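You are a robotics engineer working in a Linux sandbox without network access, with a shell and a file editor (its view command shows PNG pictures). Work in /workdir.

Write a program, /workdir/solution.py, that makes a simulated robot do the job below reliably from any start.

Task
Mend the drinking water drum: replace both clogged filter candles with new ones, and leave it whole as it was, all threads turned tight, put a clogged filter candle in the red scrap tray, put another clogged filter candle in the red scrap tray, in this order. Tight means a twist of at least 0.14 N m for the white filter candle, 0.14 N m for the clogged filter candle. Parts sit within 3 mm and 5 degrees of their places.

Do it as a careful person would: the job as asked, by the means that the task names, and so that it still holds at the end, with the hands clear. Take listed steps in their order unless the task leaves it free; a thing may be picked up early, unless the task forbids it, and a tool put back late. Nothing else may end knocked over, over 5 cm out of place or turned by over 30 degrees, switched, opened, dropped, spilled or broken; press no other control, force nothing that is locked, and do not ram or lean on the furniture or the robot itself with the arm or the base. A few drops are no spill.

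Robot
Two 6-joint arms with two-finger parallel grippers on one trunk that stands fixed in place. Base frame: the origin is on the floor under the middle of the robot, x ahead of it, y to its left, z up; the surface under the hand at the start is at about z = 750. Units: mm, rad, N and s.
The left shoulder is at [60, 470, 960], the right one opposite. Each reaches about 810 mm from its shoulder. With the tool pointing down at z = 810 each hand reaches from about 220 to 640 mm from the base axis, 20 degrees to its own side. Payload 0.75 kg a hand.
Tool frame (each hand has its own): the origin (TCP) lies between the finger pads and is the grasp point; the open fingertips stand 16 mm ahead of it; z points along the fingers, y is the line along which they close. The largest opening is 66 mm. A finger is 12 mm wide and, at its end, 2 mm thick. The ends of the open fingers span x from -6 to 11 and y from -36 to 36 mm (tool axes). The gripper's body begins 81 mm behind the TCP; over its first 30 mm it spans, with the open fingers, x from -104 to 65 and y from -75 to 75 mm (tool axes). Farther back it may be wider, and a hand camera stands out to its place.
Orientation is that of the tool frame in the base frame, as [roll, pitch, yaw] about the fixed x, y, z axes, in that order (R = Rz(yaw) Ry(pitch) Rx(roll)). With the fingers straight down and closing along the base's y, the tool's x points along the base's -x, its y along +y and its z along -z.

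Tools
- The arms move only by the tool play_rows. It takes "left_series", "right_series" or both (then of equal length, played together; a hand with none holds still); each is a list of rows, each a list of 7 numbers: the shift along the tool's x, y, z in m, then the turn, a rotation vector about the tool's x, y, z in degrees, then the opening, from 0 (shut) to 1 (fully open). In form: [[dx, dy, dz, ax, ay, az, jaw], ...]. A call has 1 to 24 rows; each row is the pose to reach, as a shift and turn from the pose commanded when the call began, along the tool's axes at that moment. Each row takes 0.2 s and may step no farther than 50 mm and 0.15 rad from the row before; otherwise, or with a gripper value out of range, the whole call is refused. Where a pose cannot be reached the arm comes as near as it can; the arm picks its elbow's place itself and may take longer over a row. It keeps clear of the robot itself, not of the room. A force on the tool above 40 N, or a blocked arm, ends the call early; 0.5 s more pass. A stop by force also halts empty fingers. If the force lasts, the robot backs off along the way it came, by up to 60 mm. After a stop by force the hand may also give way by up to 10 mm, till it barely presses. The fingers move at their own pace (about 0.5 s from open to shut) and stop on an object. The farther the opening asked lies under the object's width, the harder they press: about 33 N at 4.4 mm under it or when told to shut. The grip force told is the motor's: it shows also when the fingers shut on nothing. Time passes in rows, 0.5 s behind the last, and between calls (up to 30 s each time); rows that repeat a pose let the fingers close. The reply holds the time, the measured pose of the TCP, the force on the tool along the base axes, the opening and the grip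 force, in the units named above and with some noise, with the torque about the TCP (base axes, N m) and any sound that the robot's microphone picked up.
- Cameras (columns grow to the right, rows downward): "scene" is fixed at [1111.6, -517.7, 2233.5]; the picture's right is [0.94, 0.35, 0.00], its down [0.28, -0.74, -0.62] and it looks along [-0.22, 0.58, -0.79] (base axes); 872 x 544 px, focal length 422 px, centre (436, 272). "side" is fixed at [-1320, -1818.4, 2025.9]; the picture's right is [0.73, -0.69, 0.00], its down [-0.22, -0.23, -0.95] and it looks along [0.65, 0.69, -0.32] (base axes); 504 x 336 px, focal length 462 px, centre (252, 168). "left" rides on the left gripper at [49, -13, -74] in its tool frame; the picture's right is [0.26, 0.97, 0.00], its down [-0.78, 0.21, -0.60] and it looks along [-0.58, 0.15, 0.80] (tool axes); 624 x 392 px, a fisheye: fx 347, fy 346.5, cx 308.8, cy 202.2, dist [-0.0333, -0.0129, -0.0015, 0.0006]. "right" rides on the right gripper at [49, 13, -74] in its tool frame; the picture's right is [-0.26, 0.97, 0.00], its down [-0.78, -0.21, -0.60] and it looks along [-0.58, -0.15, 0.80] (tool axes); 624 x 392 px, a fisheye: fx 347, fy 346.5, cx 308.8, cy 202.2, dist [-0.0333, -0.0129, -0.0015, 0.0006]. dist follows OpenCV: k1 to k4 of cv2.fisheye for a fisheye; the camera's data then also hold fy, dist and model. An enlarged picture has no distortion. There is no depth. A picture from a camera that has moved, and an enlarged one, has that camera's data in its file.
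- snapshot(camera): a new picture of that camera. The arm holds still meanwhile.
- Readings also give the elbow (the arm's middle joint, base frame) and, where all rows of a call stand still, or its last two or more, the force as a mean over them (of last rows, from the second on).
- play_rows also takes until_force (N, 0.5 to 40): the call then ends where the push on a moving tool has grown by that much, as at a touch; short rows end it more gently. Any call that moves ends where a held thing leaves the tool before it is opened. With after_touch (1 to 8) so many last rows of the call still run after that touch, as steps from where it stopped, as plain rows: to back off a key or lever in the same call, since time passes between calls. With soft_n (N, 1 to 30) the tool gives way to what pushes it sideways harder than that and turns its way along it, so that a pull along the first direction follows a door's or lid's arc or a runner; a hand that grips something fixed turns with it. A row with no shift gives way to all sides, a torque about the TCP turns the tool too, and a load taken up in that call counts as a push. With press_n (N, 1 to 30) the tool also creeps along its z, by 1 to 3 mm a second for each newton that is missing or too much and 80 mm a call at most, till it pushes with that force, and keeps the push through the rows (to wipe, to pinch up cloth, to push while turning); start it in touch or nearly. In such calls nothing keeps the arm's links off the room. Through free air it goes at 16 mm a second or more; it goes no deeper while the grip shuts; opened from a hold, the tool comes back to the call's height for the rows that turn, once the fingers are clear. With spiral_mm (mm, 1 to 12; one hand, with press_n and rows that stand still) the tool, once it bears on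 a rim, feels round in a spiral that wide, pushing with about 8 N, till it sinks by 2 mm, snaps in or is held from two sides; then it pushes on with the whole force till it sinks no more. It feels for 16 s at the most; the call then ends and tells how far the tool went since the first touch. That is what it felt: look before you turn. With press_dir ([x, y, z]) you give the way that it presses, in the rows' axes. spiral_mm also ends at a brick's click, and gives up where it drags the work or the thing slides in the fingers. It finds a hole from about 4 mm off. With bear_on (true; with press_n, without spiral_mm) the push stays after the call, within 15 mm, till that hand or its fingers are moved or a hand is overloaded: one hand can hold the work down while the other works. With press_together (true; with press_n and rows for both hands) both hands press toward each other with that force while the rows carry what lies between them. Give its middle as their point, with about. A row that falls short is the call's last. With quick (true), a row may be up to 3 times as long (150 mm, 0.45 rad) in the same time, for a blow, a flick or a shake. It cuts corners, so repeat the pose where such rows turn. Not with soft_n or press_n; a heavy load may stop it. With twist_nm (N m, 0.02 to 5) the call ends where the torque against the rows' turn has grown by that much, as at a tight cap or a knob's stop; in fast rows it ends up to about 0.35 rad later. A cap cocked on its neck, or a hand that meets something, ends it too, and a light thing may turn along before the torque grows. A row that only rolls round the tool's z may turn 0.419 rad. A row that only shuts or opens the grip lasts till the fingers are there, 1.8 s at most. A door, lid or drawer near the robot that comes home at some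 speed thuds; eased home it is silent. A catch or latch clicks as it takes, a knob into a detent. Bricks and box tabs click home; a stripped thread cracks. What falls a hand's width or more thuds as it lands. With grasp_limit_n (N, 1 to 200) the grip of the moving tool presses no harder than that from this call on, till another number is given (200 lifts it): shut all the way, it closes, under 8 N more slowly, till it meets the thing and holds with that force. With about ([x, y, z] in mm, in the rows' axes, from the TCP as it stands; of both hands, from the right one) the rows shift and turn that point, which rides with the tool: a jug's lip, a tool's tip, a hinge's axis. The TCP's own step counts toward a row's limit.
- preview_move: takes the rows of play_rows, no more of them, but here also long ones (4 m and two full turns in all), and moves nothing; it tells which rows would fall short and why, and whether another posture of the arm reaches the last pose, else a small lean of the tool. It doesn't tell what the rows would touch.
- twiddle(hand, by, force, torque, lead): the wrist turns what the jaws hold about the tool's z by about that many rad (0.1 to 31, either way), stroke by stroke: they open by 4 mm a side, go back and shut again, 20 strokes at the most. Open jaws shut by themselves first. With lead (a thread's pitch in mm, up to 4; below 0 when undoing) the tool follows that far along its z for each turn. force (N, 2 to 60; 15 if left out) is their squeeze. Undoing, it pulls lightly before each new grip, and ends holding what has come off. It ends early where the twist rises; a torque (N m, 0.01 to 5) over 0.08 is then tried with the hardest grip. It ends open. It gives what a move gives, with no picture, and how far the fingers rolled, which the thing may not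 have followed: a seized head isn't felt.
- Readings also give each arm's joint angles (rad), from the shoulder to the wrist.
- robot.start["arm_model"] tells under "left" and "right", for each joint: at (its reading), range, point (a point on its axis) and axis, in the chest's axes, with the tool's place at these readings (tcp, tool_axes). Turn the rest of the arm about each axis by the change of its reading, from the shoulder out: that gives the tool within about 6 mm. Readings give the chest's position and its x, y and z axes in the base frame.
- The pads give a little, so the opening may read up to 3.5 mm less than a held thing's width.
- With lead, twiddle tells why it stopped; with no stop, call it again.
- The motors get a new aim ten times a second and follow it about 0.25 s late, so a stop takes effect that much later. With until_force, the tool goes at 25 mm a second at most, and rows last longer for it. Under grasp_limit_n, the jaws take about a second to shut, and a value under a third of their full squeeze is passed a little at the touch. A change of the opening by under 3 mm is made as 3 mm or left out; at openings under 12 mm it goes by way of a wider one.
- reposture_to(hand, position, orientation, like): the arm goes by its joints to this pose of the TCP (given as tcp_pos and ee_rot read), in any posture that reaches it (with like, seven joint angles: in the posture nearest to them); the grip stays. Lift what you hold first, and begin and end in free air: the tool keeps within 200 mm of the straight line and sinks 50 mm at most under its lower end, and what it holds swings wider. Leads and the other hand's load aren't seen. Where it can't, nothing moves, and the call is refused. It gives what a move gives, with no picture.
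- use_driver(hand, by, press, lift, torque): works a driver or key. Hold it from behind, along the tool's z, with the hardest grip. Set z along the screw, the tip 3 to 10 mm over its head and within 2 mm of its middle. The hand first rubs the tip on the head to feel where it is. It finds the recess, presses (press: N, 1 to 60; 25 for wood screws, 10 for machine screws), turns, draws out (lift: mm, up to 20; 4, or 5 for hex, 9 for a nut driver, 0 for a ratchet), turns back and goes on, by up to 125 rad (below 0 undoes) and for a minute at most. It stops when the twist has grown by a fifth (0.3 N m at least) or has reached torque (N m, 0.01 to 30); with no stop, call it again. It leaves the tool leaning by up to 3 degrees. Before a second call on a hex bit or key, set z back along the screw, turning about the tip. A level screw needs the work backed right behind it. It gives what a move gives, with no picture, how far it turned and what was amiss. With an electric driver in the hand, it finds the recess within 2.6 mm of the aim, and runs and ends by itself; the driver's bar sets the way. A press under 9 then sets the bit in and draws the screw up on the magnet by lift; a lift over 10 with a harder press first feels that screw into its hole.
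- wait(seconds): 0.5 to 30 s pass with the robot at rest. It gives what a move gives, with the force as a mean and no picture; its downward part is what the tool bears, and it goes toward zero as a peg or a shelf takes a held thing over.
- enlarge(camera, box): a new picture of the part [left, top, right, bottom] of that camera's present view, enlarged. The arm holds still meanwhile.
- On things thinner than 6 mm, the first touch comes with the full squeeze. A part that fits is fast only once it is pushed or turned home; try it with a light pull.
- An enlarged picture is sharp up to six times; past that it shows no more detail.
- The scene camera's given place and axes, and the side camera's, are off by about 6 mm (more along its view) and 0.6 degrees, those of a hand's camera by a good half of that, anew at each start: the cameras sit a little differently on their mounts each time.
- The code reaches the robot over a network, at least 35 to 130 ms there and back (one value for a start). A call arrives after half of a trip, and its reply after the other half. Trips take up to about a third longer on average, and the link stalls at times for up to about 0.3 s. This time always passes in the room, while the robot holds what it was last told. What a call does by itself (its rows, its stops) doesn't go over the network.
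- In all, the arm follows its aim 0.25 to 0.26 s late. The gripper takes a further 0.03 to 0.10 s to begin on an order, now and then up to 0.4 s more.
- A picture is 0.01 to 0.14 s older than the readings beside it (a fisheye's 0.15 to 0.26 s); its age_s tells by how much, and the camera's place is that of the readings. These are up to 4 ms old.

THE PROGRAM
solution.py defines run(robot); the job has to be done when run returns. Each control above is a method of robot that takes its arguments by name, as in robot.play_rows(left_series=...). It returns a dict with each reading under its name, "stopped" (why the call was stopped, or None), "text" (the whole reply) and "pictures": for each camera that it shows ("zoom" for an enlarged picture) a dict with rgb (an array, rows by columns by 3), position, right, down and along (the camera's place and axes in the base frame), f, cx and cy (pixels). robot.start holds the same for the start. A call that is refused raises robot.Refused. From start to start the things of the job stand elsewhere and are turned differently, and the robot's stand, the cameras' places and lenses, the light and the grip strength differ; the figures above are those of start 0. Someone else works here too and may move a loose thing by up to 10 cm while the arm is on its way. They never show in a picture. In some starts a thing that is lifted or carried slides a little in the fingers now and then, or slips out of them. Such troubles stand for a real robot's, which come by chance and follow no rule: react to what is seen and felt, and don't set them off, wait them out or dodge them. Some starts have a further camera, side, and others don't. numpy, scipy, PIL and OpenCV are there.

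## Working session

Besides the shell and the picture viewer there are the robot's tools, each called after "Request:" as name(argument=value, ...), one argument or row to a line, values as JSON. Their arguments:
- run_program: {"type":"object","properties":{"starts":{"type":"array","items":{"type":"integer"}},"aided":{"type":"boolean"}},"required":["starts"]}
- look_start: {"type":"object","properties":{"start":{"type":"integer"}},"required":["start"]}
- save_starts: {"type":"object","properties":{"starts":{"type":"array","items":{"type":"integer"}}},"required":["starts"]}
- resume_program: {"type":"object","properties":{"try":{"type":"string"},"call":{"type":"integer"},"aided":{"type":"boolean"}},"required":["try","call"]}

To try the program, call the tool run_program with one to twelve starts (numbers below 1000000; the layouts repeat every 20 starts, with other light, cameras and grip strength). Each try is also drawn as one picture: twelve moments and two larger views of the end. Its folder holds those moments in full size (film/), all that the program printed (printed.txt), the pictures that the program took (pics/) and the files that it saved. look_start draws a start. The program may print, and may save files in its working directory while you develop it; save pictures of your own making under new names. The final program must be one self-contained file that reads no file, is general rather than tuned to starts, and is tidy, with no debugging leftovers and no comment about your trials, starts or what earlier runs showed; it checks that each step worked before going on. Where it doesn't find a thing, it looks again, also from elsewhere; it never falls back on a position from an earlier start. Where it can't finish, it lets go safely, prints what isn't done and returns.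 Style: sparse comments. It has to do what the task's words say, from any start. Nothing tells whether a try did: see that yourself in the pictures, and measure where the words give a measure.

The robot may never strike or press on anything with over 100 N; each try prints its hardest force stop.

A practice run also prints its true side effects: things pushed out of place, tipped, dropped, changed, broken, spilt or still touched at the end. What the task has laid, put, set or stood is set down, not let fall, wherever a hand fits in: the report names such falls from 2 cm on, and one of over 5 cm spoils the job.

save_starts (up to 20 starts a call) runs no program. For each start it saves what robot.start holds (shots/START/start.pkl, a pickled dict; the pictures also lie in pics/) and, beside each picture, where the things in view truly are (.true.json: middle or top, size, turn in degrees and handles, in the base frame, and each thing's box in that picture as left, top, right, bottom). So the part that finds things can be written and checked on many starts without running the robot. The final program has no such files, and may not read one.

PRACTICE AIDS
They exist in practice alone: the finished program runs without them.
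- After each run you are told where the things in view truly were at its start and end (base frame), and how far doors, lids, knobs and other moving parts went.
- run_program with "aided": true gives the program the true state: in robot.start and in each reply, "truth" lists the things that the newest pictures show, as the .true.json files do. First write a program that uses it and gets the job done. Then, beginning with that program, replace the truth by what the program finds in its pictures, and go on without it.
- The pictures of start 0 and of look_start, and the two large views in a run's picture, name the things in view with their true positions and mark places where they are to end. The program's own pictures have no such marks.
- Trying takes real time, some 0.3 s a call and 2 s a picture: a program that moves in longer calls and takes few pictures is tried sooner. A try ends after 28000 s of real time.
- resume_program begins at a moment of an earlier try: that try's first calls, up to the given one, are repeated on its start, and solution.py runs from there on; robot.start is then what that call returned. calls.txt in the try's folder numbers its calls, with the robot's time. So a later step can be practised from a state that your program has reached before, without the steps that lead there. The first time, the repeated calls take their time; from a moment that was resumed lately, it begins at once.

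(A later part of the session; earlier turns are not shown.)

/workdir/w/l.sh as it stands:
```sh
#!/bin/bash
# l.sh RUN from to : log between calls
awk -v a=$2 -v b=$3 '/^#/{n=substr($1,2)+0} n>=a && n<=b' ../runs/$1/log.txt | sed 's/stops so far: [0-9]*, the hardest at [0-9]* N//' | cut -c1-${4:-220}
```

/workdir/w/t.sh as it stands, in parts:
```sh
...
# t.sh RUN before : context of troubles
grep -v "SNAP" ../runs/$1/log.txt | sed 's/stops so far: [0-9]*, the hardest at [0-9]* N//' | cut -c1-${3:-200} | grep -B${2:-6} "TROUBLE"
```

```bash
cd /workdir/w && for s in 62 65 71 72 78; do echo "=== $s"; grep -v SNAP ../runs/024_start$s/log.txt | sed 's/stops so far: [0-9]*, the hardest at [0-9]* N//' | grep -B9 "arm was stopped" | grep -v "^--" | cut -c1-230 | grep -v "park.go"; done
```

```text
=== 62
     plan [ 0.57  0.77  0.82 -0.18  1.92  2.58] [475. 250. 965.] [-0.21  0.34 -0.92]
#206 t442.6 fish_out.grip l 2 [339.4, 392.4, 1281.8] q [ 0.31 -0.47  1.41 -0.06  1.48 -0.07] F [4.3, -2.5, 5.3] tw -0.01 w 57.2
#207 t448.4 fish_out.go l 24 [486.1, 259.9, 1017.4] q [ 0.54  0.55  0.94 -0.2   1.82  2.04] F [-21.2, 12.4, -9.9] tw 0.01 w 57.2
#208 t450.7 fish_out.go l 9 [486.5, 239.4, 937.0] q [ 0.59  0.78  0.83 -0.24  1.89  2.52] F [-13.3, 9.6, -1.6] tw 0.05 w 57.2
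#209 t452.7 fish_out.move l 7 [488.4, 235.6, 884.9] q [ 0.59  0.8   0.96 -0.22  1.72  2.54] F [14.8, -7.6, 21.8] tw 0.53 w 57.2
#210 t453.7 fish_out.move l 2 [489.8, 242.0, 871.5] q [ 0.58  0.82  0.97 -0.23  1.7   2.58] F [-1.4, -0.3, 11.5] tw 0.06 w 57.1
     track clogged0 0.72/104 [447.6 284.4 805.3] tilt 88.3 err [-6.4 -3.6 -0.7] moved [-6.4  7.6 -0.3] 
#212 t455.2 close_on.move l 3 [490.5, 245.4, 862.8] q [ 0.58  0.78  1.08 -0.25  1.59  2.56] F [19.1, -6.1, 19.3] tw -0.42 w 57.2
#213 t456.5 close_on.move l 3 [476.8, 244.5, 850.5] q [ 0.59  0.8   1.09 -0.22  1.62  2.5 ] F [-1.0, -1.9, 2.8] tw 0.25 w 57.2  stopped in row 3 (left hand): the force on the tool passed its limit at 40 N (the readings are from af
!! TROUBLE the left arm was stopped ['lay_aside', 'fetch', 'fetch', 'fish_out', 'close_on', 'move', 'follow', 'play', 'ended']
== lay_aside ['clogged0'] try 6 t468.9
     plan [ 0.6   0.81  0.81 -0.28  2.02  2.77] [460. 267. 963.] [-0.26  0.48 -0.84]
#220 t499.9 fish_out.grip l 2 [355.3, 384.2, 1258.8] q [ 0.31 -0.41  1.42 -0.04  1.49 -0.1 ] F [2.1, -1.5, 1.6] tw -0.01 w 57.2 
#221 t505.4 fish_out.go l 24 [471.5, 291.5, 1057.6] q [ 0.51  0.42  1.02 -0.23  1.84  1.75] F [-19.2, 11.3, -11.1] tw 0.07 w 57.2 
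#222 t508.6 fish_out.go l 13 [473.0, 250.7, 928.1] q [ 0.61  0.84  0.8  -0.33  2.02  2.71] F [-20.1, 15.4, -2.7] tw 0.04 w 57.2 
#223 t510.4 fish_out.move l 6 [474.4, 249.4, 868.1] q [ 0.61  0.87  0.95 -0.3   1.82  2.76] F [14.9, -9.6, 9.3] tw 0.1 w 57.2 
     track clogged0 0.77/91 [455.  277.3 805.9] tilt 88.6 err [-5.  -0.7 -0.1] moved [ 7.7 -6.9  0.6] 
#225 t511.9 close_on.move l 4 [486.2, 243.1, 866.5] q [ 0.63  0.89  0.91 -0.35  1.79  2.63] F [-19.9, 19.2, 23.8] tw 1.03 w 57.2 
#226 t512.9 close_on.move l 3 [486.0, 242.0, 867.4] q [ 0.63  0.89  0.91 -0.35  1.79  2.62] F [-12.9, 8.7, -1.5] tw 0.05 w 57.2  stopped in row 3 (left hand): the force on the tool passed its limit at 42 N (the readings are from a
!! TROUBLE the left arm was stopped ['lay_aside', 'fetch', 'fetch', 'fish_out', 'close_on', 'move', 'follow', 'play', 'ended']
=== 65
     plan [ 0.47  0.23  1.69 -0.33  1.2   0.83] [466. 347. 965.] [ 0.17  0.25 -0.95]
#297 t654.7 fish_out.grip l 2 [344.2, 391.7, 1289.2] q [ 0.31 -0.46  1.38 -0.06  1.48 -0.04] F [2.1, -2.1, -2.8] tw -0.02 w 57.6
#298 t658.4 fish_out.go l 15 [472.4, 333.0, 945.7] q [ 0.48  0.25  1.68 -0.4   1.16  0.81] F [-5.6, 3.9, 0.1] tw 0.01 w 57.6
#299 t660.4 fish_out.move l 7 [470.4, 334.6, 882.9] q [ 0.48  0.33  1.79 -0.43  0.98  0.89] F [-0.9, -1.6, 6.8] tw 0.02 w 57.3
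     track clogged0 0.70/119 [492.5 354.4 805.3] tilt 88.1 err [-7.5  0.4 -0.7] moved [-3.9 -3.7 -0.2] 
#301 t662.1 close_on.move l 4 [469.6, 329.4, 861.6] q [ 0.49  0.36  1.81 -0.45  0.92  0.93] F [-0.9, 1.0, 24.4] tw -0.07 w 56.5
#302 t663.2 close_on.move l 2 [469.7, 328.6, 860.5] q [ 0.49  0.36  1.81 -0.44  0.91  0.93] F [-6.6, 7.4, 34.0] tw -0.02 w 56.2
#303 t664.4 close_on.move l 2 [469.5, 328.6, 860.8] q [ 0.49  0.36  1.81 -0.43  0.91  0.93] F [-9.4, 3.1, 1.4] tw 0.02 w 55.9  stopped in row 2 (left hand): the force on the tool passed its limit at 40 N (the readings are from aft
!! TROUBLE the left arm was stopped ['lay_aside', 'lay_aside', 'fetch', 'fetch', 'fish_out', 'close_on', 'move', 'follow', 'play', 'ended']
     plan [0.26 0.32 1.56 0.04 1.01 0.07] [537. 339. 964.] [ 0.23 -0.1  -0.97]
#378 t848.3 fish_out.grip l 2 [337.1, 388.8, 1291.4] q [ 0.33 -0.47  1.39 -0.06  1.48 -0.04] F [4.0, -1.6, 1.0] tw 0.0 w 57.4 
#379 t852.5 fish_out.go l 17 [535.6, 341.5, 943.9] q [ 0.27  0.32  1.56 -0.01  0.98  0.05] F [2.4, -0.9, 5.7] tw -0.02 w 57.4 
#380 t854.5 fish_out.move l 7 [536.9, 339.0, 877.7] q [ 0.27  0.41  1.65 -0.    0.81  0.01] F [2.6, -1.6, 5.2] tw 0.04 w 57.4 
     track clogged0 0.83/62 [500.4 338.5 806.8] tilt 87.2 err [-5.6  1.5  0.8] moved [-0.2  0.8 -1.1] 
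#382 t856.1 close_on.move l 4 [546.1, 340.2, 867.1] q [ 0.27  0.42  1.7  -0.04  0.66  0.03] F [15.5, -0.1, 20.6] tw 0.52 w 58.0 
#383 t857.3 close_on.move l 3 [545.2, 340.0, 866.5] q [ 0.27  0.42  1.7  -0.04  0.66  0.03] F [19.9, 1.0, 30.4] tw 1.07 w 58.3 
#384 t858.4 close_on.move l 3 [541.8, 338.9, 864.8] q [ 0.27  0.42  1.71 -0.03  0.67  0.03] F [-4.6, 0.3, 0.4] tw -0.08 w 57.3  stopped in row 2 (left hand): the force on the tool passed its limit at 43 N (the readings are from af
!! TROUBLE the left arm was stopped ['lay_aside', 'lay_aside', 'fetch', 'fetch', 'fish_out', 'close_on', 'move', 'follow', 'play', 'ended']
=== 71
     gauge [49.6 33.2]
     plan [ 0.69  0.31  1.57 -0.27  1.05  1.32] [469. 203. 970.] [ 0.32  0.04 -0.95]
#441 t1003.6 fish_out.grip l 2 [331.1, 388.8, 1286.9] q [ 0.3  -0.48  1.39 -0.01  1.51 -0.02] F [3.3, -2.8, 2.1] tw -0.03 w 57.1
#442 t1007.7 fish_out.go l 17 [456.6, 202.6, 947.2] q [ 0.69  0.3   1.58 -0.27  1.04  1.32] F [0.2, 0.7, 5.2] tw 0.01 w 57.1
#443 t1009.7 fish_out.move l 7 [458.0, 203.1, 885.7] q [ 0.69  0.39  1.67 -0.32  0.88  1.38] F [1.9, -1.0, 5.3] tw -0.03 w 57.1
     track clogged0 0.71/129 [506.6 213.6 805.7] tilt 88.4 err [ 0.6 -3.4 -0.3] moved [6.4 1.5 1.6] 
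#445 t1011.8 close_on.move l 5 [455.7, 204.6, 877.4] q [ 0.76  0.36  1.82 -0.66  0.73  1.72] F [13.6, -7.8, 5.5] tw -0.31 w 57.1
#446 t1013.1 close_on.move l 4 [459.4, 202.9, 879.0] q [ 0.76  0.35  1.83 -0.71  0.7   1.76] F [2.4, -0.9, 4.1] tw -0.05 w 57.1  stopped in row 4 (left hand): the force on the tool passed its limit at 52 N (the readings are from a
!! TROUBLE the left arm was stopped ['lay_aside', 'lay_aside', 'fetch', 'fetch', 'fish_out', 'close_on', 'move', 'follow', 'play', 'ended']
     track clogged0 0.63/130 [503.3 208.1 805.6] tilt 88.1 err [ 0.3 -2.9 -0.4] moved [-3.3 -5.7 -0.1] 
#456 t1039.4 close_on.move l 3 [477.3, 193.0, 863.2] q [ 0.7   0.69  1.23 -0.3   1.35  0.98] F [6.3, -1.0, 19.4] tw -0.03 w 56.5 
#457 t1040.6 close_on.move l 3 [477.5, 192.0, 862.0] q [ 0.7   0.69  1.23 -0.29  1.34  0.98] F [9.1, 1.9, 28.2] tw -0.13 w 56.3 
#458 t1041.6 close_on.move l 2 [477.2, 192.3, 861.7] q [ 0.7   0.69  1.23 -0.29  1.34  0.98] F [9.7, 5.5, 34.9] tw -0.13 w 56.0 
#459 t1042.6 close_on.move l 2 [476.4, 192.3, 861.4] q [ 0.7   0.69  1.23 -0.29  1.34  0.99] F [11.5, 7.5, 34.3] tw -0.21 w 55.7 
#460 t1043.6 close_on.move l 2 [470.6, 188.6, 861.2] q [ 0.71  0.69  1.23 -0.28  1.35  0.99] F [2.2, 14.4, 30.9] tw -0.37 w 55.4 
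#461 t1044.6 close_on.move l 2 [471.7, 188.1, 861.6] q [ 0.71  0.69  1.23 -0.29  1.35  1.  ] F [1.3, 10.9, 31.3] tw -0.49 w 55.2 
     track clogged0 0.67/155 [497.8 203.6 806.4] tilt 88.6 err [-0.2 -2.4  0.4] moved [-5.5 -4.5  0.8] 
#463 t1046.1 close_on.move l 2 [469.8, 187.0, 861.6] q [ 0.72  0.69  1.24 -0.3   1.35  1.03] F [-1.9, 2.2, 1.0] tw -0.03 w 55.0  stopped in row 2 (left hand): the force on the tool passed its limit at 43 N (the readings are from a
!! TROUBLE the left arm was stopped ['lay_aside', 'lay_aside', 'fetch', 'fetch', 'fish_out', 'close_on', 'move', 'follow', 'play', 'ended']
=== 72
     plan [ 0.49  0.73  0.92 -0.27  1.84  2.84] [498. 306. 962.] [-0.18  0.39 -0.9 ]
#139 t309.2 fish_out.grip l 2 [336.6, 381.4, 1285.5] q [ 0.3  -0.47  1.4   0.01  1.48  0.06] F [5.2, -2.3, 5.8] tw 0.02 w 57.6
#140 t314.8 fish_out.go l 24 [488.6, 311.3, 1080.3] q [ 0.43  0.34  1.05 -0.19  1.72  1.98] F [-18.3, 9.7, -11.1] tw 0.06 w 57.6
#141 t318.0 fish_out.go l 13 [508.3, 287.2, 943.2] q [ 0.5   0.73  0.91 -0.28  1.83  2.91] F [-20.1, 12.2, -3.5] tw 0.05 w 57.6
#142 t320.0 fish_out.move l 7 [505.9, 285.6, 871.0] q [ 0.5   0.78  1.05 -0.26  1.64  2.96] F [4.5, -1.5, 5.4] tw 0.03 w 57.6
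     track clogged0 0.84/119 [486.6 319.5 807.8] tilt 89.0 err [-2.4  4.5  1.8] moved [0.6 2.6 2.9] 
#144 t321.4 close_on.move l 3 [508.8, 283.1, 864.0] q [ 0.5   0.71  1.18 -0.26  1.47  2.99] F [22.2, -14.3, 16.3] tw -0.17 w 57.6
#145 t322.6 close_on.move l 3 [506.9, 284.5, 862.6] q [ 0.5   0.71  1.19 -0.25  1.47  2.94] F [10.1, -9.4, 23.5] tw -0.2 w 57.6
#146 t323.8 close_on.move l 3 [506.6, 284.3, 863.0] q [ 0.5   0.71  1.19 -0.25  1.47  2.94] F [8.2, -4.5, 2.7] tw 0.05 w 57.6  stopped in row 3 (left hand): the force on the tool passed its limit at 40 N (the readings are from aft
!! TROUBLE the left arm was stopped ['lay_aside', 'fetch', 'fetch', 'fish_out', 'close_on', 'move', 'follow', 'play', 'ended']
=== 78
#332 t758.9 fish_out.move l 2 [524.2, 232.8, 873.0] q [ 0.57  0.93  0.75 -0.26  1.74  2.81] F [18.2, -10.2, 1.6] tw -0.0 w 57.0
#333 t759.9 fish_out.move l 2 [526.0, 232.8, 879.8] q [ 0.57  0.93  0.73 -0.27  1.76  2.84] F [-7.7, 4.9, -7.0] tw 0.03 w 57.0
     track clogged0 0.81/128 [495.9 266.3 806.2] tilt 88.9 err [2.9 1.3 1.2] moved [-1.1 -1.1 -0.6] 
#335 t761.6 close_on.move l 4 [526.0, 229.8, 862.1] q [ 0.57  0.92  0.81 -0.25  1.67  2.85] F [19.6, -9.4, 19.2] tw 0.33 w 57.0
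#336 t762.7 close_on.move l 2 [526.1, 229.9, 862.2] q [ 0.57  0.92  0.81 -0.25  1.67  2.85] F [5.7, -0.8, 25.3] tw 0.41 w 57.0
#337 t763.7 close_on.move l 2 [526.0, 230.8, 863.5] q [ 0.57  0.92  0.8  -0.26  1.68  2.85] F [-18.5, 13.6, 27.8] tw 0.41 w 57.0
#338 t764.8 close_on.move l 2 [526.0, 230.8, 863.6] q [ 0.57  0.92  0.8  -0.26  1.68  2.85] F [-7.2, 8.6, 33.0] tw 0.4 w 57.0
#339 t765.8 close_on.move l 2 [526.0, 230.7, 863.5] q [ 0.57  0.92  0.8  -0.26  1.68  2.85] F [-6.5, 7.3, 33.9] tw 0.44 w 57.0
#340 t766.8 close_on.move l 3 [526.5, 229.9, 863.3] q [ 0.57  0.92  0.8  -0.26  1.68  2.84] F [9.9, -6.0, 2.2] tw 0.05 w 57.0  stopped in row 2 (left hand): the force on the tool passed its limit at 40 N (the readings are from aft
!! TROUBLE the left arm was stopped ['lay_aside', 'fetch', 'fetch', 'fish_out', 'close_on', 'move', 'follow', 'play', 'ended']
#347 t790.8 fish_out.grip l 2 [336.1, 390.1, 1273.9] q [ 0.31 -0.48  1.43 -0.05  1.5  -0.01] F [4.1, -1.2, 6.1] tw 0.01 w 57.0 
#348 t796.5 fish_out.go l 24 [512.1, 266.1, 1046.8] q [ 0.51  0.56  0.81 -0.22  1.81  2.11] F [-20.7, 12.5, -9.7] tw 0.02 w 57.0 
#349 t799.3 fish_out.go l 11 [521.3, 233.3, 934.1] q [ 0.57  0.91  0.59 -0.27  1.93  2.81] F [-23.8, 14.8, -5.2] tw 0.05 w 57.0 
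#350 t801.1 fish_out.move l 6 [521.6, 231.4, 876.0] q [ 0.57  0.9   0.8  -0.26  1.71  2.84] F [7.2, -3.7, 4.8] tw 0.05 w 57.0 
     track clogged0 0.81/127 [496.6 268.8 806.9] tilt 89.0 err [3.6 3.8 0.9] moved [0.7 2.5 0.7] 
#352 t802.6 close_on.move l 3 [523.9, 229.7, 861.1] q [ 0.57  0.9   0.84 -0.24  1.65  2.83] F [9.5, -6.3, 15.7] tw 0.24 w 57.0 
#353 t803.6 close_on.move l 2 [524.4, 229.7, 861.2] q [ 0.57  0.9   0.84 -0.24  1.64  2.83] F [8.3, -10.6, 24.4] tw 0.62 w 57.0 
#354 t804.7 close_on.move l 2 [523.1, 231.7, 862.6] q [ 0.57  0.9   0.84 -0.26  1.66  2.85] F [-14.7, 1.8, 27.9] tw 0.63 w 57.0 
#355 t805.8 close_on.move l 2 [524.5, 230.5, 862.1] q [ 0.57  0.9   0.84 -0.26  1.65  2.83] F [3.3, -2.9, 1.0] tw 0.07 w 57.0  stopped in row 2 (left hand): the force on the tool passed its limit at 40 N (the readings are from aft
!! TROUBLE the left arm was stopped ['lay_aside', 'fetch', 'fetch', 'fish_out', 'close_on', 'move', 'follow', 'play', 'ended']
```

```bash
cd /workdir/w && ./l.sh 024_start70 366 402 215 | cut -c1-215; echo; ./l.sh 024_start72 428 470 215
```

```text
#366 SNAP l close_on.see drum[703,336,780]y-90t0 whit[435,-295,826]y-90t0 whit[435,-385,826]y-90t0 clog[497,240,849]y-95t0 clog[441,202,806]y10t92 DRUM[492,190,838]y-95t0 filt[846,-56,892]y-90t0
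     track clogged0 0.73/115 [443.6 200.9 805.1] tilt 89.1 err [ 2.6 -1.1 -0.9] moved [-1.4  0.5  2.9] 
#367 t791.0 close_on.move l 3 [460.0, 180.0, 846.1] q [ 0.51  0.77  1.15  0.3   1.46 -0.97] F [5.0, -4.2, 5.8] tw 0.0 w 57.6 
#368 SNAP l close_on.see drum[703,336,780]y-90t0 whit[435,-295,826]y-90t0 whit[435,-385,826]y-90t0 clog[497,240,849]y-95t0 clog[441,202,806]y10t92 DRUM[492,190,838]y-95t0 filt[846,-56,892]y-90t0
     track clogged0 0.70/140 [443.1 200.9 805.1] tilt 88.6 err [ 2.1 -1.1 -0.9] moved [-0.5 -0.1 -0. ] 
#369 t793.3 close_on.move l 5 [448.5, 172.4, 818.6] q [ 0.53  0.78  1.23  0.31  1.35 -0.99] F [7.3, -5.7, 8.9] tw 0.07 w 57.6 
#370 t794.2 close_on.move l 2 [445.2, 172.3, 813.5] q [ 0.53  0.78  1.24  0.32  1.34 -0.96] F [4.4, -6.2, 8.2] tw 0.18 w 57.8 
#371 t795.2 close_on.move l 2 [448.6, 178.7, 811.0] q [ 0.52  0.79  1.24  0.31  1.35 -0.98] F [-16.5, 4.7, 5.2] tw -0.0 w 57.6 
#372 t796.2 close_on.move l 2 [451.0, 180.8, 812.4] q [ 0.52  0.79  1.23  0.3   1.35 -0.98] F [-10.4, 1.5, -2.5] tw 0.0 w 57.8 
#373 t797.1 close_on.move l 2 [450.1, 180.0, 811.2] q [ 0.52  0.79  1.24  0.31  1.34 -0.98] F [2.2, -0.3, -2.1] tw 0.04 w 57.6 
#374 t798.1 close_on.move l 2 [449.8, 179.6, 811.7] q [ 0.52  0.79  1.24  0.31  1.35 -0.98] F [-10.8, 8.9, -4.7] tw 0.0 w 57.6 
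#375 t799.3 close_on.grip l 2 [449.6, 178.6, 812.6] q [ 0.52  0.79  1.24  0.31  1.35 -0.98] F [-4.8, 5.0, -0.7] tw -0.03 w 48.2 
#376 t803.9 fish_out.move l 20 [446.1, 174.7, 951.9] q [ 0.53  0.65  1.    0.31  1.72 -0.84] F [-2.6, 0.6, -10.9] tw 0.08 w 48.2 
#377 SNAP l fetch.passable drum[703,336,780]y-90t0 whit[435,-295,826]y-90t0 whit[435,-385,826]y-90t0 clog[493,247,849]y-93t0 clog[436,204,946]y13t91 DRUM[491,197,838]y-93t0
     track clogged0 0.86/133 [438.3 202.9 945.7] tilt 88.8 err [ 2.3 -1.1 -0.3] moved [-1.9  6.6  1.1] 
#378 SNAP l fetch.lay drum[703,336,780]y-90t0 whit[435,-295,826]y-90t0 whit[435,-385,826]y-90t0 clog[493,247,849]y-93t0 clog[436,203,948]y13t91 DRUM[491,197,838]y-93t0
     track clogged0 0.84/132 [438.6 202.7 947.6] tilt 88.7 err [ 2.6 -0.3 -0.4] moved [-0. -0. -0.] 
     plan [ 0.89  0.95  0.68 -0.01  1.23  1.36] [447.  -5. 857.] [ 0.18 -0.2  -0.96]
#379 t813.2 lay.go l 11 [405.4, 197.7, 1166.7] q [ 0.53  0.2   1.    0.31  1.73 -0.84] F [4.0, -1.6, -7.1] tw 0.01 w 48.2 
#380 t818.6 lay.go l 24 [453.0, -17.4, 865.9] q [ 0.9   0.96  0.68 -0.02  1.27  1.38] F [-18.1, 24.2, -2.7] tw 0.02 w 48.2 
#381 t819.6 lay.go l 2 [453.8, -18.3, 865.7] q [ 0.9   0.97  0.67 -0.02  1.27  1.38] F [-11.0, 15.7, -0.8] tw 0.06 w 48.2 
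#382 SNAP l fetch.lay drum[703,336,780]y-90t0 whit[435,-295,826]y-90t0 whit[435,-385,826]y-90t0 clog[426,-39,862]y119t90 DRUM[491,197,838]y-93t0 red[573,-335,786]y-90t0 filt[846,-56,892]y-90t0
     track clogged0 0.91/131 [426.9 -39.3 861.3] tilt 89.6 err [ 0.9 -0.3 -0.7] moved [-0.   0.1 -0.1] 
#383 t821.6 lower.move l 6 [466.2, -11.6, 800.3] q [0.87 1.02 0.79 0.   1.07 1.39] F [5.5, -6.7, 3.2] tw 0.1 w 48.0 
#384 t822.6 lower.move l 2 [457.8, -14.7, 798.7] q [ 0.89  1.02  0.79 -0.01  1.08  1.39] F [-12.6, 15.8, 0.3] tw -0.03 w 48.0 
#385 t823.5 lower.move l 2 [460.3, -17.4, 802.9] q [ 0.89  1.02  0.78 -0.01  1.08  1.36] F [10.8, -12.5, -4.4] tw -0.06 w 48.0 
#386 t825.3 lower.move l 6 [460.7, -17.6, 787.9] q [ 0.89  1.04  0.79 -0.02  1.04  1.39] F [7.1, -7.8, 6.5] tw 0.09 w 48.0 
#387 t826.4 release.press l 2 [460.4, -17.5, 788.2] q [ 0.89  1.04  0.79 -0.02  1.04  1.39] F [-14.8, 17.3, -3.2] tw -0.02 w 48.0 
#388 t828.1 release.grip l 2 [460.3, -17.0, 788.9] q [ 0.89  1.04  0.79 -0.02  1.05  1.39] F [-1.6, 4.3, 0.8] tw -0.0 w 51.1 
#389 t829.0 release.grip l 2 [460.3, -17.1, 788.9] q [ 0.89  1.04  0.79 -0.02  1.05  1.39] F [-2.2, 2.8, 0.9] tw 0.0 w 51.1 
#390 t830.2 release.grip l 2 [460.4, -17.5, 787.9] q [ 0.89  1.04  0.79 -0.02  1.04  1.39] F [5.9, -8.8, -0.5] tw -0.02 w 66.0 
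#391 t832.4 release.move l 8 [447.4, -3.5, 854.6] q [ 0.89  0.87  0.91 -0.02  1.11  1.39] F [18.3, -21.3, -3.8] tw 0.04 w 66.0 
#392 SNAP l lay.see drum[703,336,780]y-90t0 whit[435,-295,826]y-90t0 whit[435,-385,826]y-90t0 clog[395,22,783]y-53t93 DRUM[491,197,838]y-93t0 red[573,-335,786]y-90t0 filt[846,-56,892]y-90t0
     track clogged0 0.18/108 [424.7 -32.2 786.8] tilt 89.4 err [ 29.7 -54.2   3.8] moved [-8.2  5.6  2.7] UNSURE
!! TROUBLE the clogged candle was not seen at its place ['lay_aside', 'lay_aside', 'fetch', 'fetch', 'lay', 'see']
== lay_aside ['clogged0'] try 0 t832.4
#393 t837.4 park.go l 6 [435.5, 9.1, 914.7] q [ 0.89  0.74  0.95 -0.02  1.2   1.39] F [15.8, -18.8, -2.8] tw 0.03 w 66.0 heard: thud, thud 
#394 t842.6 park.go l 23 [331.3, 386.1, 1282.7] q [ 0.29 -0.48  1.41  0.01  1.51  0.  ] F [7.1, -6.2, 12.2] tw -0.06 w 66.0 
     plan [ 0.86  0.48  1.05  0.    1.62 -0.26] [ 379.  -99. 1014.] [ 0.  0. -1.]
#395 t847.4 look_at.go r 20 [381.4, -104.6, 1017.0] q [ 0.86  0.47  1.05 -0.04  1.63 -0.28] F [-13.7, -16.3, -8.5] tw 0.0 w 57.1 
#396 SNAP r seek.look_at drum[703,336,780]y-90t0 whit[435,-295,826]y-90t0 whit[435,-385,826]y-90t0 clog[493,247,849]y-93t0 clog[439,63,25]y81t92 red[573,-335,786]y-90t0 DRUM[491,197,838]y-93t0
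     find clogged0 None
     plan [ 0.94  0.52  0.98 -0.28  1.45 -2.05] [ 420.  -69. 1025.] [ 0.33 -0.01 -0.94]
#397 t854.0 look_at.go r 24 [422.0, -69.1, 1024.7] q [ 0.95  0.53  0.96 -0.31  1.47 -2.07] F [-12.2, -19.2, -8.6] tw 0.04 w 57.1 
#398 t854.7 look_at.go r 1 [422.1, -68.9, 1024.8] q [ 0.95  0.53  0.96 -0.31  1.47 -2.07] F [-11.8, -18.1, -7.7] tw 0.06 w 57.1 
#399 SNAP r seek.look_at drum[703,336,780]y-90t0 whit[435,-295,826]y-90t0 whit[435,-385,826]y-90t0 clog[493,247,849]y-93t0 clog[439,63,25]y81t92 DRUM[491,197,838]y-93t0 red[573,-335,786]y-90t0
     find clogged0 None
     plan [0.87 0.43 1.13 0.42 1.24 0.39] [ 351.   -3. 1038.] [-0.08  0.5  -0.86]
#400 t862.8 look_at.go r 24 [369.6, -25.3, 1004.4] q [ 0.9   0.5   1.07  0.17  1.34 -0.41] F [12.5, 16.3, 3.0] tw -0.05 w 57.1 
#401 t866.0 look_at.go r 13 [348.5, -4.8, 1018.6] q [0.88 0.46 1.13 0.41 1.27 0.39] F [14.5, 17.2, 5.6] tw -0.03 w 57.1 
#402 SNAP r seek.look_at drum[703,336,780]y-90t0 whit[435,-295,826]y-90t0 whit[435,-385,826]y-90t0 clog[493,247,849]y-93t0 clog[439,63,25]y81t92 DRUM[491,197,838]y-93t0
     find clogged0 None
     plan [0.37 0.22 1.21 0.32 1.84 0.59] [ 407. -272. 1094.] [-0.23  0.24 -0.94]

#428 t998.1 close_on.move l 5 [497.1, 288.8, 811.7] q [ 0.44  0.82  1.17 -0.1   1.47  2.49] F [12.1, -6.3, 0.1] tw 0.07 w 57.0 
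#429 t999.1 close_on.move l 2 [498.9, 292.0, 812.1] q [ 0.43  0.81  1.17 -0.11  1.47  2.5 ] F [-5.3, 1.9, -4.8] tw 0.04 w 57.0 
#430 t1000.1 close_on.move l 2 [500.7, 292.2, 815.7] q [ 0.43  0.81  1.16 -0.12  1.48  2.47] F [-10.2, 5.0, -4.1] tw -0.07 w 57.0 
#431 t1001.4 close_on.grip l 2 [501.4, 292.2, 816.2] q [ 0.43  0.81  1.16 -0.12  1.48  2.47] F [-7.2, 2.5, 0.5] tw 0.0 w 49.9 
#432 t1006.0 fish_out.move l 20 [500.9, 292.2, 954.0] q [ 0.43  0.7   0.91 -0.12  1.86  2.42] F [3.4, -1.1, -10.1] tw 0.01 w 49.9 
#433 SNAP l fetch.passable drum[701,484,780]y-90t0 whit[435,-145,826]y-90t0 whit[435,-235,826]y-90t0 clog[528,351,849]y-94t0 clog[484,320,944]y-153t91 DRUM[525,301,838]y-94t0 filt[846,94,892]y-90t0
     track clogged0 0.85/162 [480.2 322.6 945.6] tilt 89.3 err [-3.8  2.6  1.6] moved [ 0.3 -1.6  0.9] 
#434 SNAP l fetch.lay drum[701,484,780]y-90t0 whit[435,-145,826]y-90t0 whit[435,-235,826]y-90t0 clog[528,351,849]y-94t0 clog[484,320,944]y-153t91 DRUM[525,301,838]y-94t0 filt[846,94,892]y-90t0
     track clogged0 0.84/162 [480.2 322.6 945.7] tilt 89.3 err [-3.8  2.6  1.7] moved [-0. -0. -0.] 
     plan [ 0.66  0.82  0.93  0.36  1.46 -1.68] [467.  99. 859.] [-0.26 -0.24 -0.93]
#435 t1014.5 lay.go l 24 [469.2, 209.3, 1101.9] q [0.53 0.37 0.92 0.08 1.69 0.72] F [11.3, -6.8, 0.5] tw -0.03 w 49.9 
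#436 t1016.5 lay.go l 7 [457.0, 197.1, 1133.8] q [0.55 0.31 0.93 0.12 1.66 0.39] F [22.6, -13.8, 12.1] tw -0.05 w 49.9 
#437 t1022.0 lay.go l 24 [447.2, 77.5, 876.6] q [ 0.67  0.82  0.94  0.36  1.44 -1.64] F [-9.5, 8.2, 0.7] tw -0.03 w 49.9 
#438 SNAP l fetch.lay drum[701,484,780]y-90t0 whit[435,-145,826]y-90t0 whit[435,-235,826]y-90t0 clog[430,54,866]y-37t90 DRUM[525,301,838]y-94t0 red[573,-185,786]y-90t0 filt[846,94,892]y-90t0
     track clogged0 0.84/162 [430.1  57.  867.2] tilt 89.4 err [0.1 3.  1.2] moved [-0.1  0.  -0.1] 
#439 t1024.0 lower.move l 6 [448.6, 76.8, 805.6] q [ 0.67  0.92  0.99  0.37  1.29 -1.7 ] F [1.8, -1.7, 3.3] tw 0.01 w 49.9 
#440 t1025.8 lower.move l 6 [449.2, 78.0, 794.9] q [ 0.66  0.94  1.01  0.39  1.26 -1.71] F [4.8, -3.0, 10.7] tw -0.09 w 49.9 
#441 t1026.8 release.press l 2 [449.8, 77.5, 795.0] q [ 0.66  0.94  1.01  0.39  1.26 -1.72] F [-9.2, 6.5, -2.2] tw -0.02 w 49.9 
#442 t1028.3 release.grip l 2 [452.5, 75.6, 797.1] q [ 0.66  0.94  1.    0.39  1.26 -1.72] F [7.8, -6.4, -0.2] tw -0.04 w 51.8 
#443 t1029.3 release.grip l 2 [452.5, 75.6, 797.1] q [ 0.66  0.94  1.    0.39  1.26 -1.72] F [7.9, -4.2, -0.7] tw -0.02 w 51.8 
#444 t1030.5 release.grip l 2 [452.6, 75.6, 797.2] q [ 0.66  0.93  1.    0.39  1.26 -1.72] F [-3.6, 3.4, -1.7] tw 0.01 w 65.9 
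#445 t1033.0 release.move l 9 [472.9, 98.1, 861.0] q [ 0.61  0.87  0.9   0.36  1.43 -1.68] F [-2.0, 0.2, -8.5] tw 0.07 w 65.9 
#446 SNAP l lay.see drum[701,484,780]y-90t0 whit[435,-145,826]y-90t0 whit[435,-235,826]y-90t0 clog[431,53,783]y-42t92 DRUM[525,301,838]y-94t0 red[573,-185,786]y-90t0 filt[846,94,892]y-90t0
     track clogged0 0.80/126 [429.3  54.3 785.6] tilt 88.8 err [-1.7  1.3  2.6] moved [-1.4 -1.   1.5] 
#447 t1035.2 park.go l 6 [480.5, 94.5, 931.1] q [ 0.61  0.74  0.9   0.36  1.44 -1.67] F [25.1, -18.1, 1.9] tw -0.03 w 65.9 
#448 t1040.9 park.go l 24 [338.0, 383.4, 1284.8] q [ 0.3  -0.47  1.4  -0.    1.48  0.06] F [9.0, -1.5, 12.4] tw 0.05 w 65.9 
#449 t1041.9 park.go l 2 [336.6, 384.2, 1285.3] q [ 0.3  -0.47  1.4  -0.01  1.48  0.07] F [8.0, -0.5, 13.7] tw 0.03 w 65.9 
     plan [ 0.97  0.75  1.18 -0.05  0.78  0.11] [432.  58. 846.] [ 0.27  0.33 -0.9 ]
#450 t1043.3 close_on.grip r 2 [323.0, -389.7, 1280.9] q [ 0.27 -0.5   1.41  0.04  1.53 -0.01] F [0.4, 0.5, 3.6] tw 0.02 w 65.6 
#451 t1048.8 close_on.go r 24 [422.0, 17.2, 863.8] q [ 0.94  0.72  1.18 -0.02  0.83  0.15] F [-10.5, -16.0, 1.6] tw 0.03 w 65.6 
#452 t1050.0 close_on.go r 3 [417.8, 24.7, 851.8] q [ 0.95  0.75  1.17 -0.02  0.81  0.15] F [-8.2, -12.0, 3.0] tw 0.06 w 65.6 
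#453 SNAP r close_on.see drum[701,484,780]y-90t0 whit[435,-145,826]y-90t0 whit[435,-235,826]y-90t0 clog[431,53,783]y-42t92 red[573,-185,786]y-90t0 DRUM[525,301,838]y-94t0 filt[846,94,892]y-90t0
     track clogged0 0.81/125 [432.2  56.3 785.3] tilt 88.4 err [1.2 3.3 2.3] moved [ 2.9  2.  -0.3] 
#454 t1051.6 close_on.move r 4 [425.2, 35.3, 820.6] q [0.94 0.85 1.1  0.02 0.78 0.09] F [-12.0, -15.7, 2.8] tw 0.01 w 65.6 
#455 t1052.6 close_on.move r 2 [429.8, 32.5, 820.7] q [ 0.94  0.85  1.09 -0.01  0.79  0.09] F [-10.6, -14.2, 1.1] tw 0.02 w 65.6 
#456 SNAP r close_on.see drum[701,484,780]y-90t0 whit[435,-145,826]y-90t0 whit[435,-235,826]y-90t0 clog[431,53,783]y-42t92 red[573,-185,786]y-90t0 DRUM[525,301,838]y-94t0 filt[846,94,892]y-90t0
     track clogged0 0.87/152 [430.4  57.1 785. ] tilt 88.1 err [-0.6  4.1  2. ] moved [-1.9  0.9 -0.4] 
#457 t1054.7 close_on.move r 6 [437.0, 49.7, 780.1] q [ 0.95  0.99  0.96 -0.01  0.78  0.13] F [-12.5, -18.8, 4.6] tw 0.04 w 65.6 
#458 t1055.9 close_on.grip r 2 [437.5, 50.5, 780.3] q [ 0.95  0.99  0.96 -0.01  0.78  0.13] F [-7.0, -8.4, 4.5] tw -0.08 w 44.5 
#459 t1057.9 pick_up.move r 7 [430.4, 44.7, 804.3] q [ 0.95  0.96  0.93 -0.01  0.91  0.1 ] F [-1.0, -1.2, -10.4] tw -0.01 w 44.2 
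#460 t1060.0 pick_up.move r 5 [438.3, 53.5, 849.0] q [ 0.94  0.89  0.92 -0.    0.9   0.09] F [3.9, 3.2, 0.7] tw 0.03 w 0.0  stopped in row 5 (right hand): the held thing left the tool; the commanded pose is now the 
!! TROUBLE the clogged candle slipped out of the right hand ['lay_aside', 'fetch', 'fetch', 'pick_up', 'move', 'follow', 'play', 'ended', 'check_loads']
Traceback (most recent call last):
  File "solution.py", line 1776, in logged
    try: step(*a)
         ~~~~^^^^
  File "solution.py", line 1811, in lay_aside
    s.fetch(s.left,candle)
    ~~~~~~~^^^^^^^^^^^^^^^
  File "solution.py", line 1518, in fetch
    super().fetch(arm, candle)
    ~~~~~~~~~~~~~^^^^^^^^^^^^^
  File "solution.py", line 1263, in fetch
    self.pick_up(self.right, candle)
    ~~~~~~~~~~~~^^^^^^^^^^^^^^^^^^^^
  File "solution.py", line 1174, in pick_up
    arm.move(shifted(arm.T, 60 * Z), step=10, within=15)
    ~~~~~~~~^^^^^^^^^^^^^^^^^^^^^^^^^^^^^^^^^^^^^^^^^^^^
  File "solution.py", line 745, in move
    self.follow(path, touch)
    ~~~~~~~~~~~^^^^^^^^^^^^^
  File "solution.py", line 721, in follow
    self.play(commands[1:] + commands[-1:], touch)
    ~~~~~~~~~^^^^^^^^^^^^^^^^^^^^^^^^^^^^^^^^^^^^^
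  File "solution.py", line 697, in play
    if not self.ended(reply, q, touch):
           ~~~~~~~~~~^^^^^^^^^^^^^^^^^
  File "solution.py", line 708, in ended
    self.room.check_loads()
    ~~~~~~~~~~~~~~~~~~~~~^^
  File "solution.py", line 845, in check_loads
    raise Trouble(f'the {thing.name} slipped out of the {arm.side} hand')
<run_path>.Trouble: the clogged candle slipped out of the right hand

During handling of the above exception, another exception occurred:

Traceback (most recent call last):
  File "solution.py", line 1786, in run
    try: plain_run(Spy(robot))
         ~~~~~~~~~^^^^^^^^^^^^
  File "solution.py", line 1706, in run
    if not job.attempt(*step):
           ~~~~~~~~~~~^^^^^^^
  File "solution.py", line 1819, in _again
    if _attempt0(s,step,*a): return True
       ~~~~~~~~~^^^^^^^^^^^
  File "solution.py", line 1781, in _attempt
    return _att(s,logged,*a)
  File "solution.py", line 1670, in attempt
    step(*arguments)
    ~~~~^^^^^^^^^^^^
  File "solution.py", line 1779, in logged
    if DEV['troubles']>DEV.get('most',9): raise RuntimeError('too many troubles')
                                          ^^^^^^^^^^^^^^^^^^^^^^^^^^^^^^^^^^^^^^^
RuntimeError: too many troubles

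END t 1060.0 real 1941 cpu 213
```

```bash
cd /workdir && ls runs/024_start60 runs/022_start75; cat runs/024_start60/printed.txt | tail -5; ls runs | tr '\n' ' '; df -h . | tail -1
```

```text
runs/022_start75:
calls.txt
film
film.png
log.pkl
log.txt
pics
printed.txt
solution.py

runs/024_start60:
calls.txt
film
film.png
log.pkl
log.txt
pics
printed.txt
solution.py
  File "solution.py", line 1815, in lay_aside
    s.see(s.right,candle); s.find_drum(); s.clear(); raise RuntimeError('test over')
                                                     ^^^^^^^^^^^^^^^^^^^^^^^^^^^^^^^
RuntimeError: test over

002_start6 003_start0 004_start2 004_start8 005_start2 005_start8 006_start8 007_start8 008_start8 009_start6 010_start8 011_start2 011_start8 012_start0 012_start1 012_start10 012_start11 012_start12 012_start19 012_start2 012_start4 012_start5 012_start7 012_start8 012_start9 013_start0 013_start1 013_start10 013_start19 013_start2 013_start8 014_start20 014_start21 014_start22 014_start25 014_start26 014_start27 014_start30 014_start31 014_start32 014_start39 015_start22 015_start23 015_start25 015_start27 015_start31 015_start33 015_start34 015_start35 015_start36 015_start37 015_start38 015_start39 016_start22 016_start25 016_start40 016_start41 016_start43 016_start44 016_start46 016_start47 016_start48 016_start49 016_start50 016_start59 017_start0 017_start1 017_start10 017_start11 017_start12 017_start19 017_start2 017_start5 017_start6 017_start7 018_start0 018_start1 018_start10 018_start11 018_start12 018_start19 018_start2 018_start5 018_start6 018_start7 019_start0 019_start1 019_start11 019_start12 019_start19 019_start6 020_start0 020_start1 020_start11 020_start12 020_start19 020_start2 020_start6 020_start7 021_start60 021_start61 021_start62 021_start63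 021_start64 021_start65 021_start66 021_start67 021_start68 021_start69 021_start70 021_start71 022_start62 022_start70 022_start72 022_start73 022_start74 022_start75 022_start76 022_start77 022_start78 022_start79 022_start80 022_start82 023_start6 023_start79 024_start60 024_start61 024_start62 024_start65 024_start66 024_start67 024_start70 024_start71 024_start72 024_start75 024_start78 024_start79 /dev/vda        252G   14G   68G  17% /
```

```bash
cd /workdir/w && ./l.sh 024_start62 385 402 200; echo; grep -v SNAP ../runs/024_start67/log.txt | grep -B12 -A6 "not seen at its place" | cut -c1-190;  echo; grep -v SNAP ../runs/024_start71/log.txt | grep -B8 -A3 "not seen at its place" | cut -c1-190
```

```text
#385 t879.7 look_at.go l 14 [398.6, 378.2, 1082.1] q [ 0.3  -0.05  1.55 -0.06  1.61  0.31] F [14.4, -4.7, 4.0] tw -0.02 w 57.8 
#386 SNAP l seek.look_at drum[703,434,780]y-91t0 whit[435,-195,826]y-90t0 whit[435,-285,826]y-90t0 clog[504,299,849]y-87t0 clog[542,267,806]y-73t92 DRUM[506,249,838]y-87t0
     find clogged0 None
     plan [0.66 0.51 0.83 0.36 1.67 0.57] [ 423.  102. 1075.] [-0.12 -0.34 -0.93]
#387 t887.9 look_at.go l 16 [427.8, 99.8, 1071.1] q [0.67 0.51 0.83 0.3  1.66 0.52] F [-20.2, 16.3, -12.5] tw 0.07 w 57.8 
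#388 SNAP l seek.look_at drum[703,434,780]y-91t0 whit[435,-195,826]y-90t0 whit[435,-285,826]y-90t0 clog[504,299,849]y-87t0 clog[542,267,806]y-73t92 DRUM[506,249,838]y-87t0
     find clogged0 None
     plan [0.53 0.2  1.47 0.04 0.93 1.25] [ 506.  206. 1039.] [ 0.42 -0.28 -0.86]
#389 t895.9 look_at.go l 14 [507.5, 205.6, 1032.1] q [ 0.54  0.21  1.48 -0.02  0.92  1.19] F [16.0, -9.4, 4.0] tw -0.03 w 57.8 
#390 SNAP l seek.look_at drum[703,434,780]y-91t0 whit[435,-195,826]y-90t0 whit[435,-285,826]y-90t0 clog[504,299,849]y-87t0 clog[542,267,806]y-73t92 DRUM[506,249,838]y-87t0 filt[846,44,892]y-90t0
     find clogged0 None
     plan [0.64 0.05 1.43 0.21 1.92 0.04] [ 295.  248. 1094.] [-0.33 -0.   -0.94]
#391 t904.1 look_at.go l 20 [301.4, 247.6, 1092.7] q [ 0.65  0.05  1.43  0.17  1.9  -0.04] F [-1.2, 2.0, -9.6] tw -0.1 w 57.8 
#392 SNAP l seek.look_at drum[703,434,780]y-91t0 whit[435,-195,826]y-90t0 whit[435,-285,826]y-90t0 clog[542,267,806]y-73t92 DRUM[506,249,838]y-87t0
     find clogged0 None
#393 t909.8 park.go l 15 [343.6, 393.3, 1286.2] q [ 0.3  -0.46  1.39 -0.05  1.48 -0.09] F [3.6, -3.3, 3.9] tw -0.01 w 57.8 
     plan [ 1.01  0.66  1.04 -0.    0.94 -0.26] [392.  57. 949.] [ 0.26  0.41 -0.88]
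#394 t915.0 look_at.go r 23 [393.3, 63.5, 954.6] q [ 1.01  0.66  1.03  0.01  0.93 -0.26] F [-10.8, -16.8, -1.6] tw 0.06 w 57.6 
#395 SNAP r seek.look_at drum[703,434,780]y-91t0 whit[435,-195,826]y-90t0 whit[435,-285,826]y-90t0 clog[504,299,849]y-87t0 clog[542,267,806]y-73t92 DRUM[506,249,838]y-87t0 red[573,-235,786]y-90t0
     find clogged0 None
     plan [ 0.92  0.56  1.33 -0.02  0.51 -1.58] [443.  30. 942.] [ 0.42  0.53 -0.74]
#396 t919.3 look_at.go r 17 [445.2, 35.1, 926.4] q [ 0.92  0.59  1.33  0.01  0.47 -1.59] F [10.1, 13.6, -3.1] tw -0.06 w 57.6 
#397 SNAP r seek.look_at drum[703,434,780]y-91t0 whit[435,-195,826]y-90t0 whit[435,-285,826]y-90t0 clog[542,267,806]y-73t92 DRUM[506,249,838]y-87t0 red[573,-235,786]y-90t0 filt[846,44,892]y-90t0
     find clogged0 None
     plan [ 0.84  0.2   1.39 -0.    1.3  -0.26] [ 371. -122. 1043.] [ 0.17  0.19 -0.97]
#398 t924.3 look_at.go r 19 [371.6, -116.4, 1047.5] q [ 0.83  0.19  1.4   0.04  1.27 -0.24] F [6.9, 7.9, -0.9] tw -0.03 w 57.6 
#399 SNAP r seek.look_at drum[703,434,780]y-91t0 whit[435,-195,826]y-90t0 whit[435,-285,826]y-90t0 clog[504,299,849]y-87t0 clog[542,267,806]y-73t92 red[573,-235,786]y-90t0
     find clogged0 None
     plan [ 0.97  0.93  0.51 -0.47  1.12 -0.89] [514.  44. 986.] [ 0.64  0.21 -0.74]
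#400 t928.8 look_at.go r 18 [515.9, 49.2, 985.0] q [ 0.96  0.93  0.51 -0.44  1.08 -0.89] F [-16.0, -23.8, -5.0] tw 0.11 w 57.6 
#401 SNAP r seek.look_at drum[703,434,780]y-91t0 whit[435,-195,826]y-90t0 whit[435,-285,826]y-90t0 clog[504,299,849]y-87t0 clog[542,267,806]y-73t92 DRUM[506,249,838]y-87t0 filt[846,44,892]y-90t0 red[5
     find clogged0 None
     plan [ 1.42  0.37  1.23 -0.43  1.21 -0.89] [ 215.   42. 1038.] [ 0.43  0.27 -0.86]
#402 t932.8 look_at.go r 15 [211.6, 50.2, 1031.6] q [ 1.42  0.38  1.24 -0.39  1.17 -0.9 ] F [3.2, 16.0, 1.2] tw 0.03 w 57.6 

#334 t691.1 release.move l 8 [429.2, 301.4, 935.5] q [ 0.48  0.45  1.39 -0.12  1.65  2.51] F [-17.0, 9.6, -3.4] tw -0.01 w 57.5
== lay_aside ['clogged0'] try 5 t691.1
#335 t696.7 park.go l 24 [373.1, 366.5, 1237.3] q [ 0.34 -0.33  1.4  -0.03  1.5   0.35] F [8.1, -5.3, 10.7] tw -0.03 w 57.5
#336 t698.9 park.go l 8 [340.3, 382.5, 1282.1] q [ 0.32 -0.46  1.4  -0.02  1.48 -0.01] F [4.9, -0.5, 3.0] tw -0.02 w 57.5
     plan [ 0.43  0.37  1.51 -0.09  1.66  2.56] [395. 340. 965.] [-0.32  0.25 -0.92]
#337 t710.7 fish_out.grip l 2 [339.0, 382.7, 1284.0] q [ 0.32 -0.47  1.4  -0.02  1.48 -0.02] F [3.7, -1.5, 1.3] tw -0.03 w 57.5
#338 t716.5 fish_out.go l 24 [420.3, 330.5, 1018.3] q [ 0.42  0.18  1.49 -0.1   1.6   1.96] F [1.0, 1.0, 3.0] tw 0.05 w 57.5
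#339 t719.0 fish_out.go l 10 [410.3, 326.6, 940.1] q [ 0.45  0.38  1.5  -0.12  1.64  2.55] F [1.2, 0.8, 4.0] tw 0.03 w 57.5
#340 t721.0 fish_out.move l 7 [410.4, 327.4, 871.4] q [ 0.44  0.47  1.61 -0.09  1.44  2.57] F [3.2, -1.8, 5.9] tw -0.02 w 57.5
     track clogged0 0.75/131 [371.8 365.1 805.4] tilt 88.4 err [-4.2  4.1  0.4] moved [-0.8 -0.2  0.4] 
#342 t722.5 close_on.move l 3 [406.5, 324.7, 841.8] q [ 0.47  0.52  1.64 -0.15  1.38  2.51] F [3.6, -1.1, 6.2] tw -0.08 w 57.5
     track clogged0 0.30/34 [370.5 364.9 803.9] tilt 87.6 err [-5.5  3.9 -1.1] moved [-1.3 -0.2 -1.5] UNSURE
!! TROUBLE the clogged candle was not seen at its place ['lay_aside', 'lay_aside', 'fetch', 'fetch', 'fish_out', 'close_on', 'see']
#344 t723.9 release.press l 2 [406.0, 324.2, 841.6] q [ 0.47  0.52  1.64 -0.15  1.38  2.5 ] F [1.6, -1.1, 1.5] tw -0.01 w 57.5
#345 t724.9 release.grip l 2 [406.0, 324.2, 841.6] q [ 0.48  0.52  1.64 -0.15  1.38  2.5 ] F [1.1, 0.0, 0.7] tw -0.03 w 57.5
#346 t727.2 release.move l 8 [425.6, 299.9, 901.3] q [ 0.5   0.52  1.42 -0.13  1.61  2.5 ] F [-12.8, 7.4, -2.9] tw -0.03 w 57.5
== lay_aside ['clogged0'] try 6 t727.2
     plan [ 0.57 -0.11  1.79 -0.31  1.62 -0.98] [ 341.  363. 1045.] [ 0.04  0.33 -0.94]
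#347 t734.7 look_at.go l 24 [390.6, 326.3, 983.9] q [ 0.54  0.2   1.61 -0.24  1.6   0.6 ] F [16.0, -9.3, 2.3] tw -0.02 w 57.5

     plan [ 0.76  0.35  1.62 -0.6   0.89  1.33] [500. 189. 963.] [ 0.54  0.09 -0.84]
#520 t1150.5 fish_out.grip l 2 [332.7, 388.7, 1283.6] q [ 0.29 -0.48  1.41  0.    1.5  -0.02] F [3.5, -2.6, 3.0] tw -0.02 w 57.0 stops so far: 2, the hardest at 52 N
#521 t1154.6 fish_out.go l 17 [481.9, 188.6, 941.9] q [ 0.76  0.34  1.63 -0.61  0.89  1.33] F [-0.4, 0.3, 5.2] tw -0.02 w 57.0 stops so far: 2, the hardest at 52 N
#522 t1156.6 fish_out.move l 7 [482.4, 185.9, 875.4] q [ 0.77  0.45  1.7  -0.72  0.75  1.49] F [0.8, -1.1, 5.1] tw -0.03 w 57.0 stops so far: 2, the hardest at 52 N
     track clogged0 0.85/102 [510.2 185.9 806. ] tilt 88.6 err [ 1.2 -2.1  1. ] moved [ 5.5 -3.6  0.1] 
#524 t1158.2 close_on.move l 4 [485.4, 185.0, 843.7] q [ 0.76  0.51  1.71 -0.74  0.69  1.52] F [-2.5, -2.5, 6.3] tw -0.1 w 56.9 stops so far: 2, the hardest at 52 N
#525 t1159.2 close_on.move l 2 [487.4, 185.7, 842.0] q [ 0.76  0.52  1.7  -0.76  0.69  1.54] F [-12.9, 6.1, 4.4] tw -0.16 w 56.8 stops so far: 2, the hardest at 52 N
     track clogged0 0.00/0 [510.2 185.9 806. ] tilt 88.6 err [-1.8 -4.1 -0. ] moved [0. 0. 0.] UNSURE
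!! TROUBLE the clogged candle was not seen at its place ['lay_aside', 'lay_aside', 'fetch', 'fetch', 'fish_out', 'close_on', 'see']
Traceback (most recent call last):
  File "solution.py", line 1776, in logged
    try: step(*a)
--
    ~~~~^^^^^^^^^^^^^^^^
  File "solution.py", line 1210, in fish_out
    self.close_on(arm, candle, arm.q, poses[1:], self.AJAR)
    ~~~~~~~~~~~~~^^^^^^^^^^^^^^^^^^^^^^^^^^^^^^^^^^^^^^^^^^
  File "solution.py", line 1137, in close_on
    self.see(arm, thing)
    ~~~~~~~~^^^^^^^^^^^^
  File "solution.py", line 1015, in see
    raise Trouble(f'the {thing.name} was not seen at its place')
<run_path>.Trouble: the clogged candle was not seen at its place

During handling of the above exception, another exception occurred:
```

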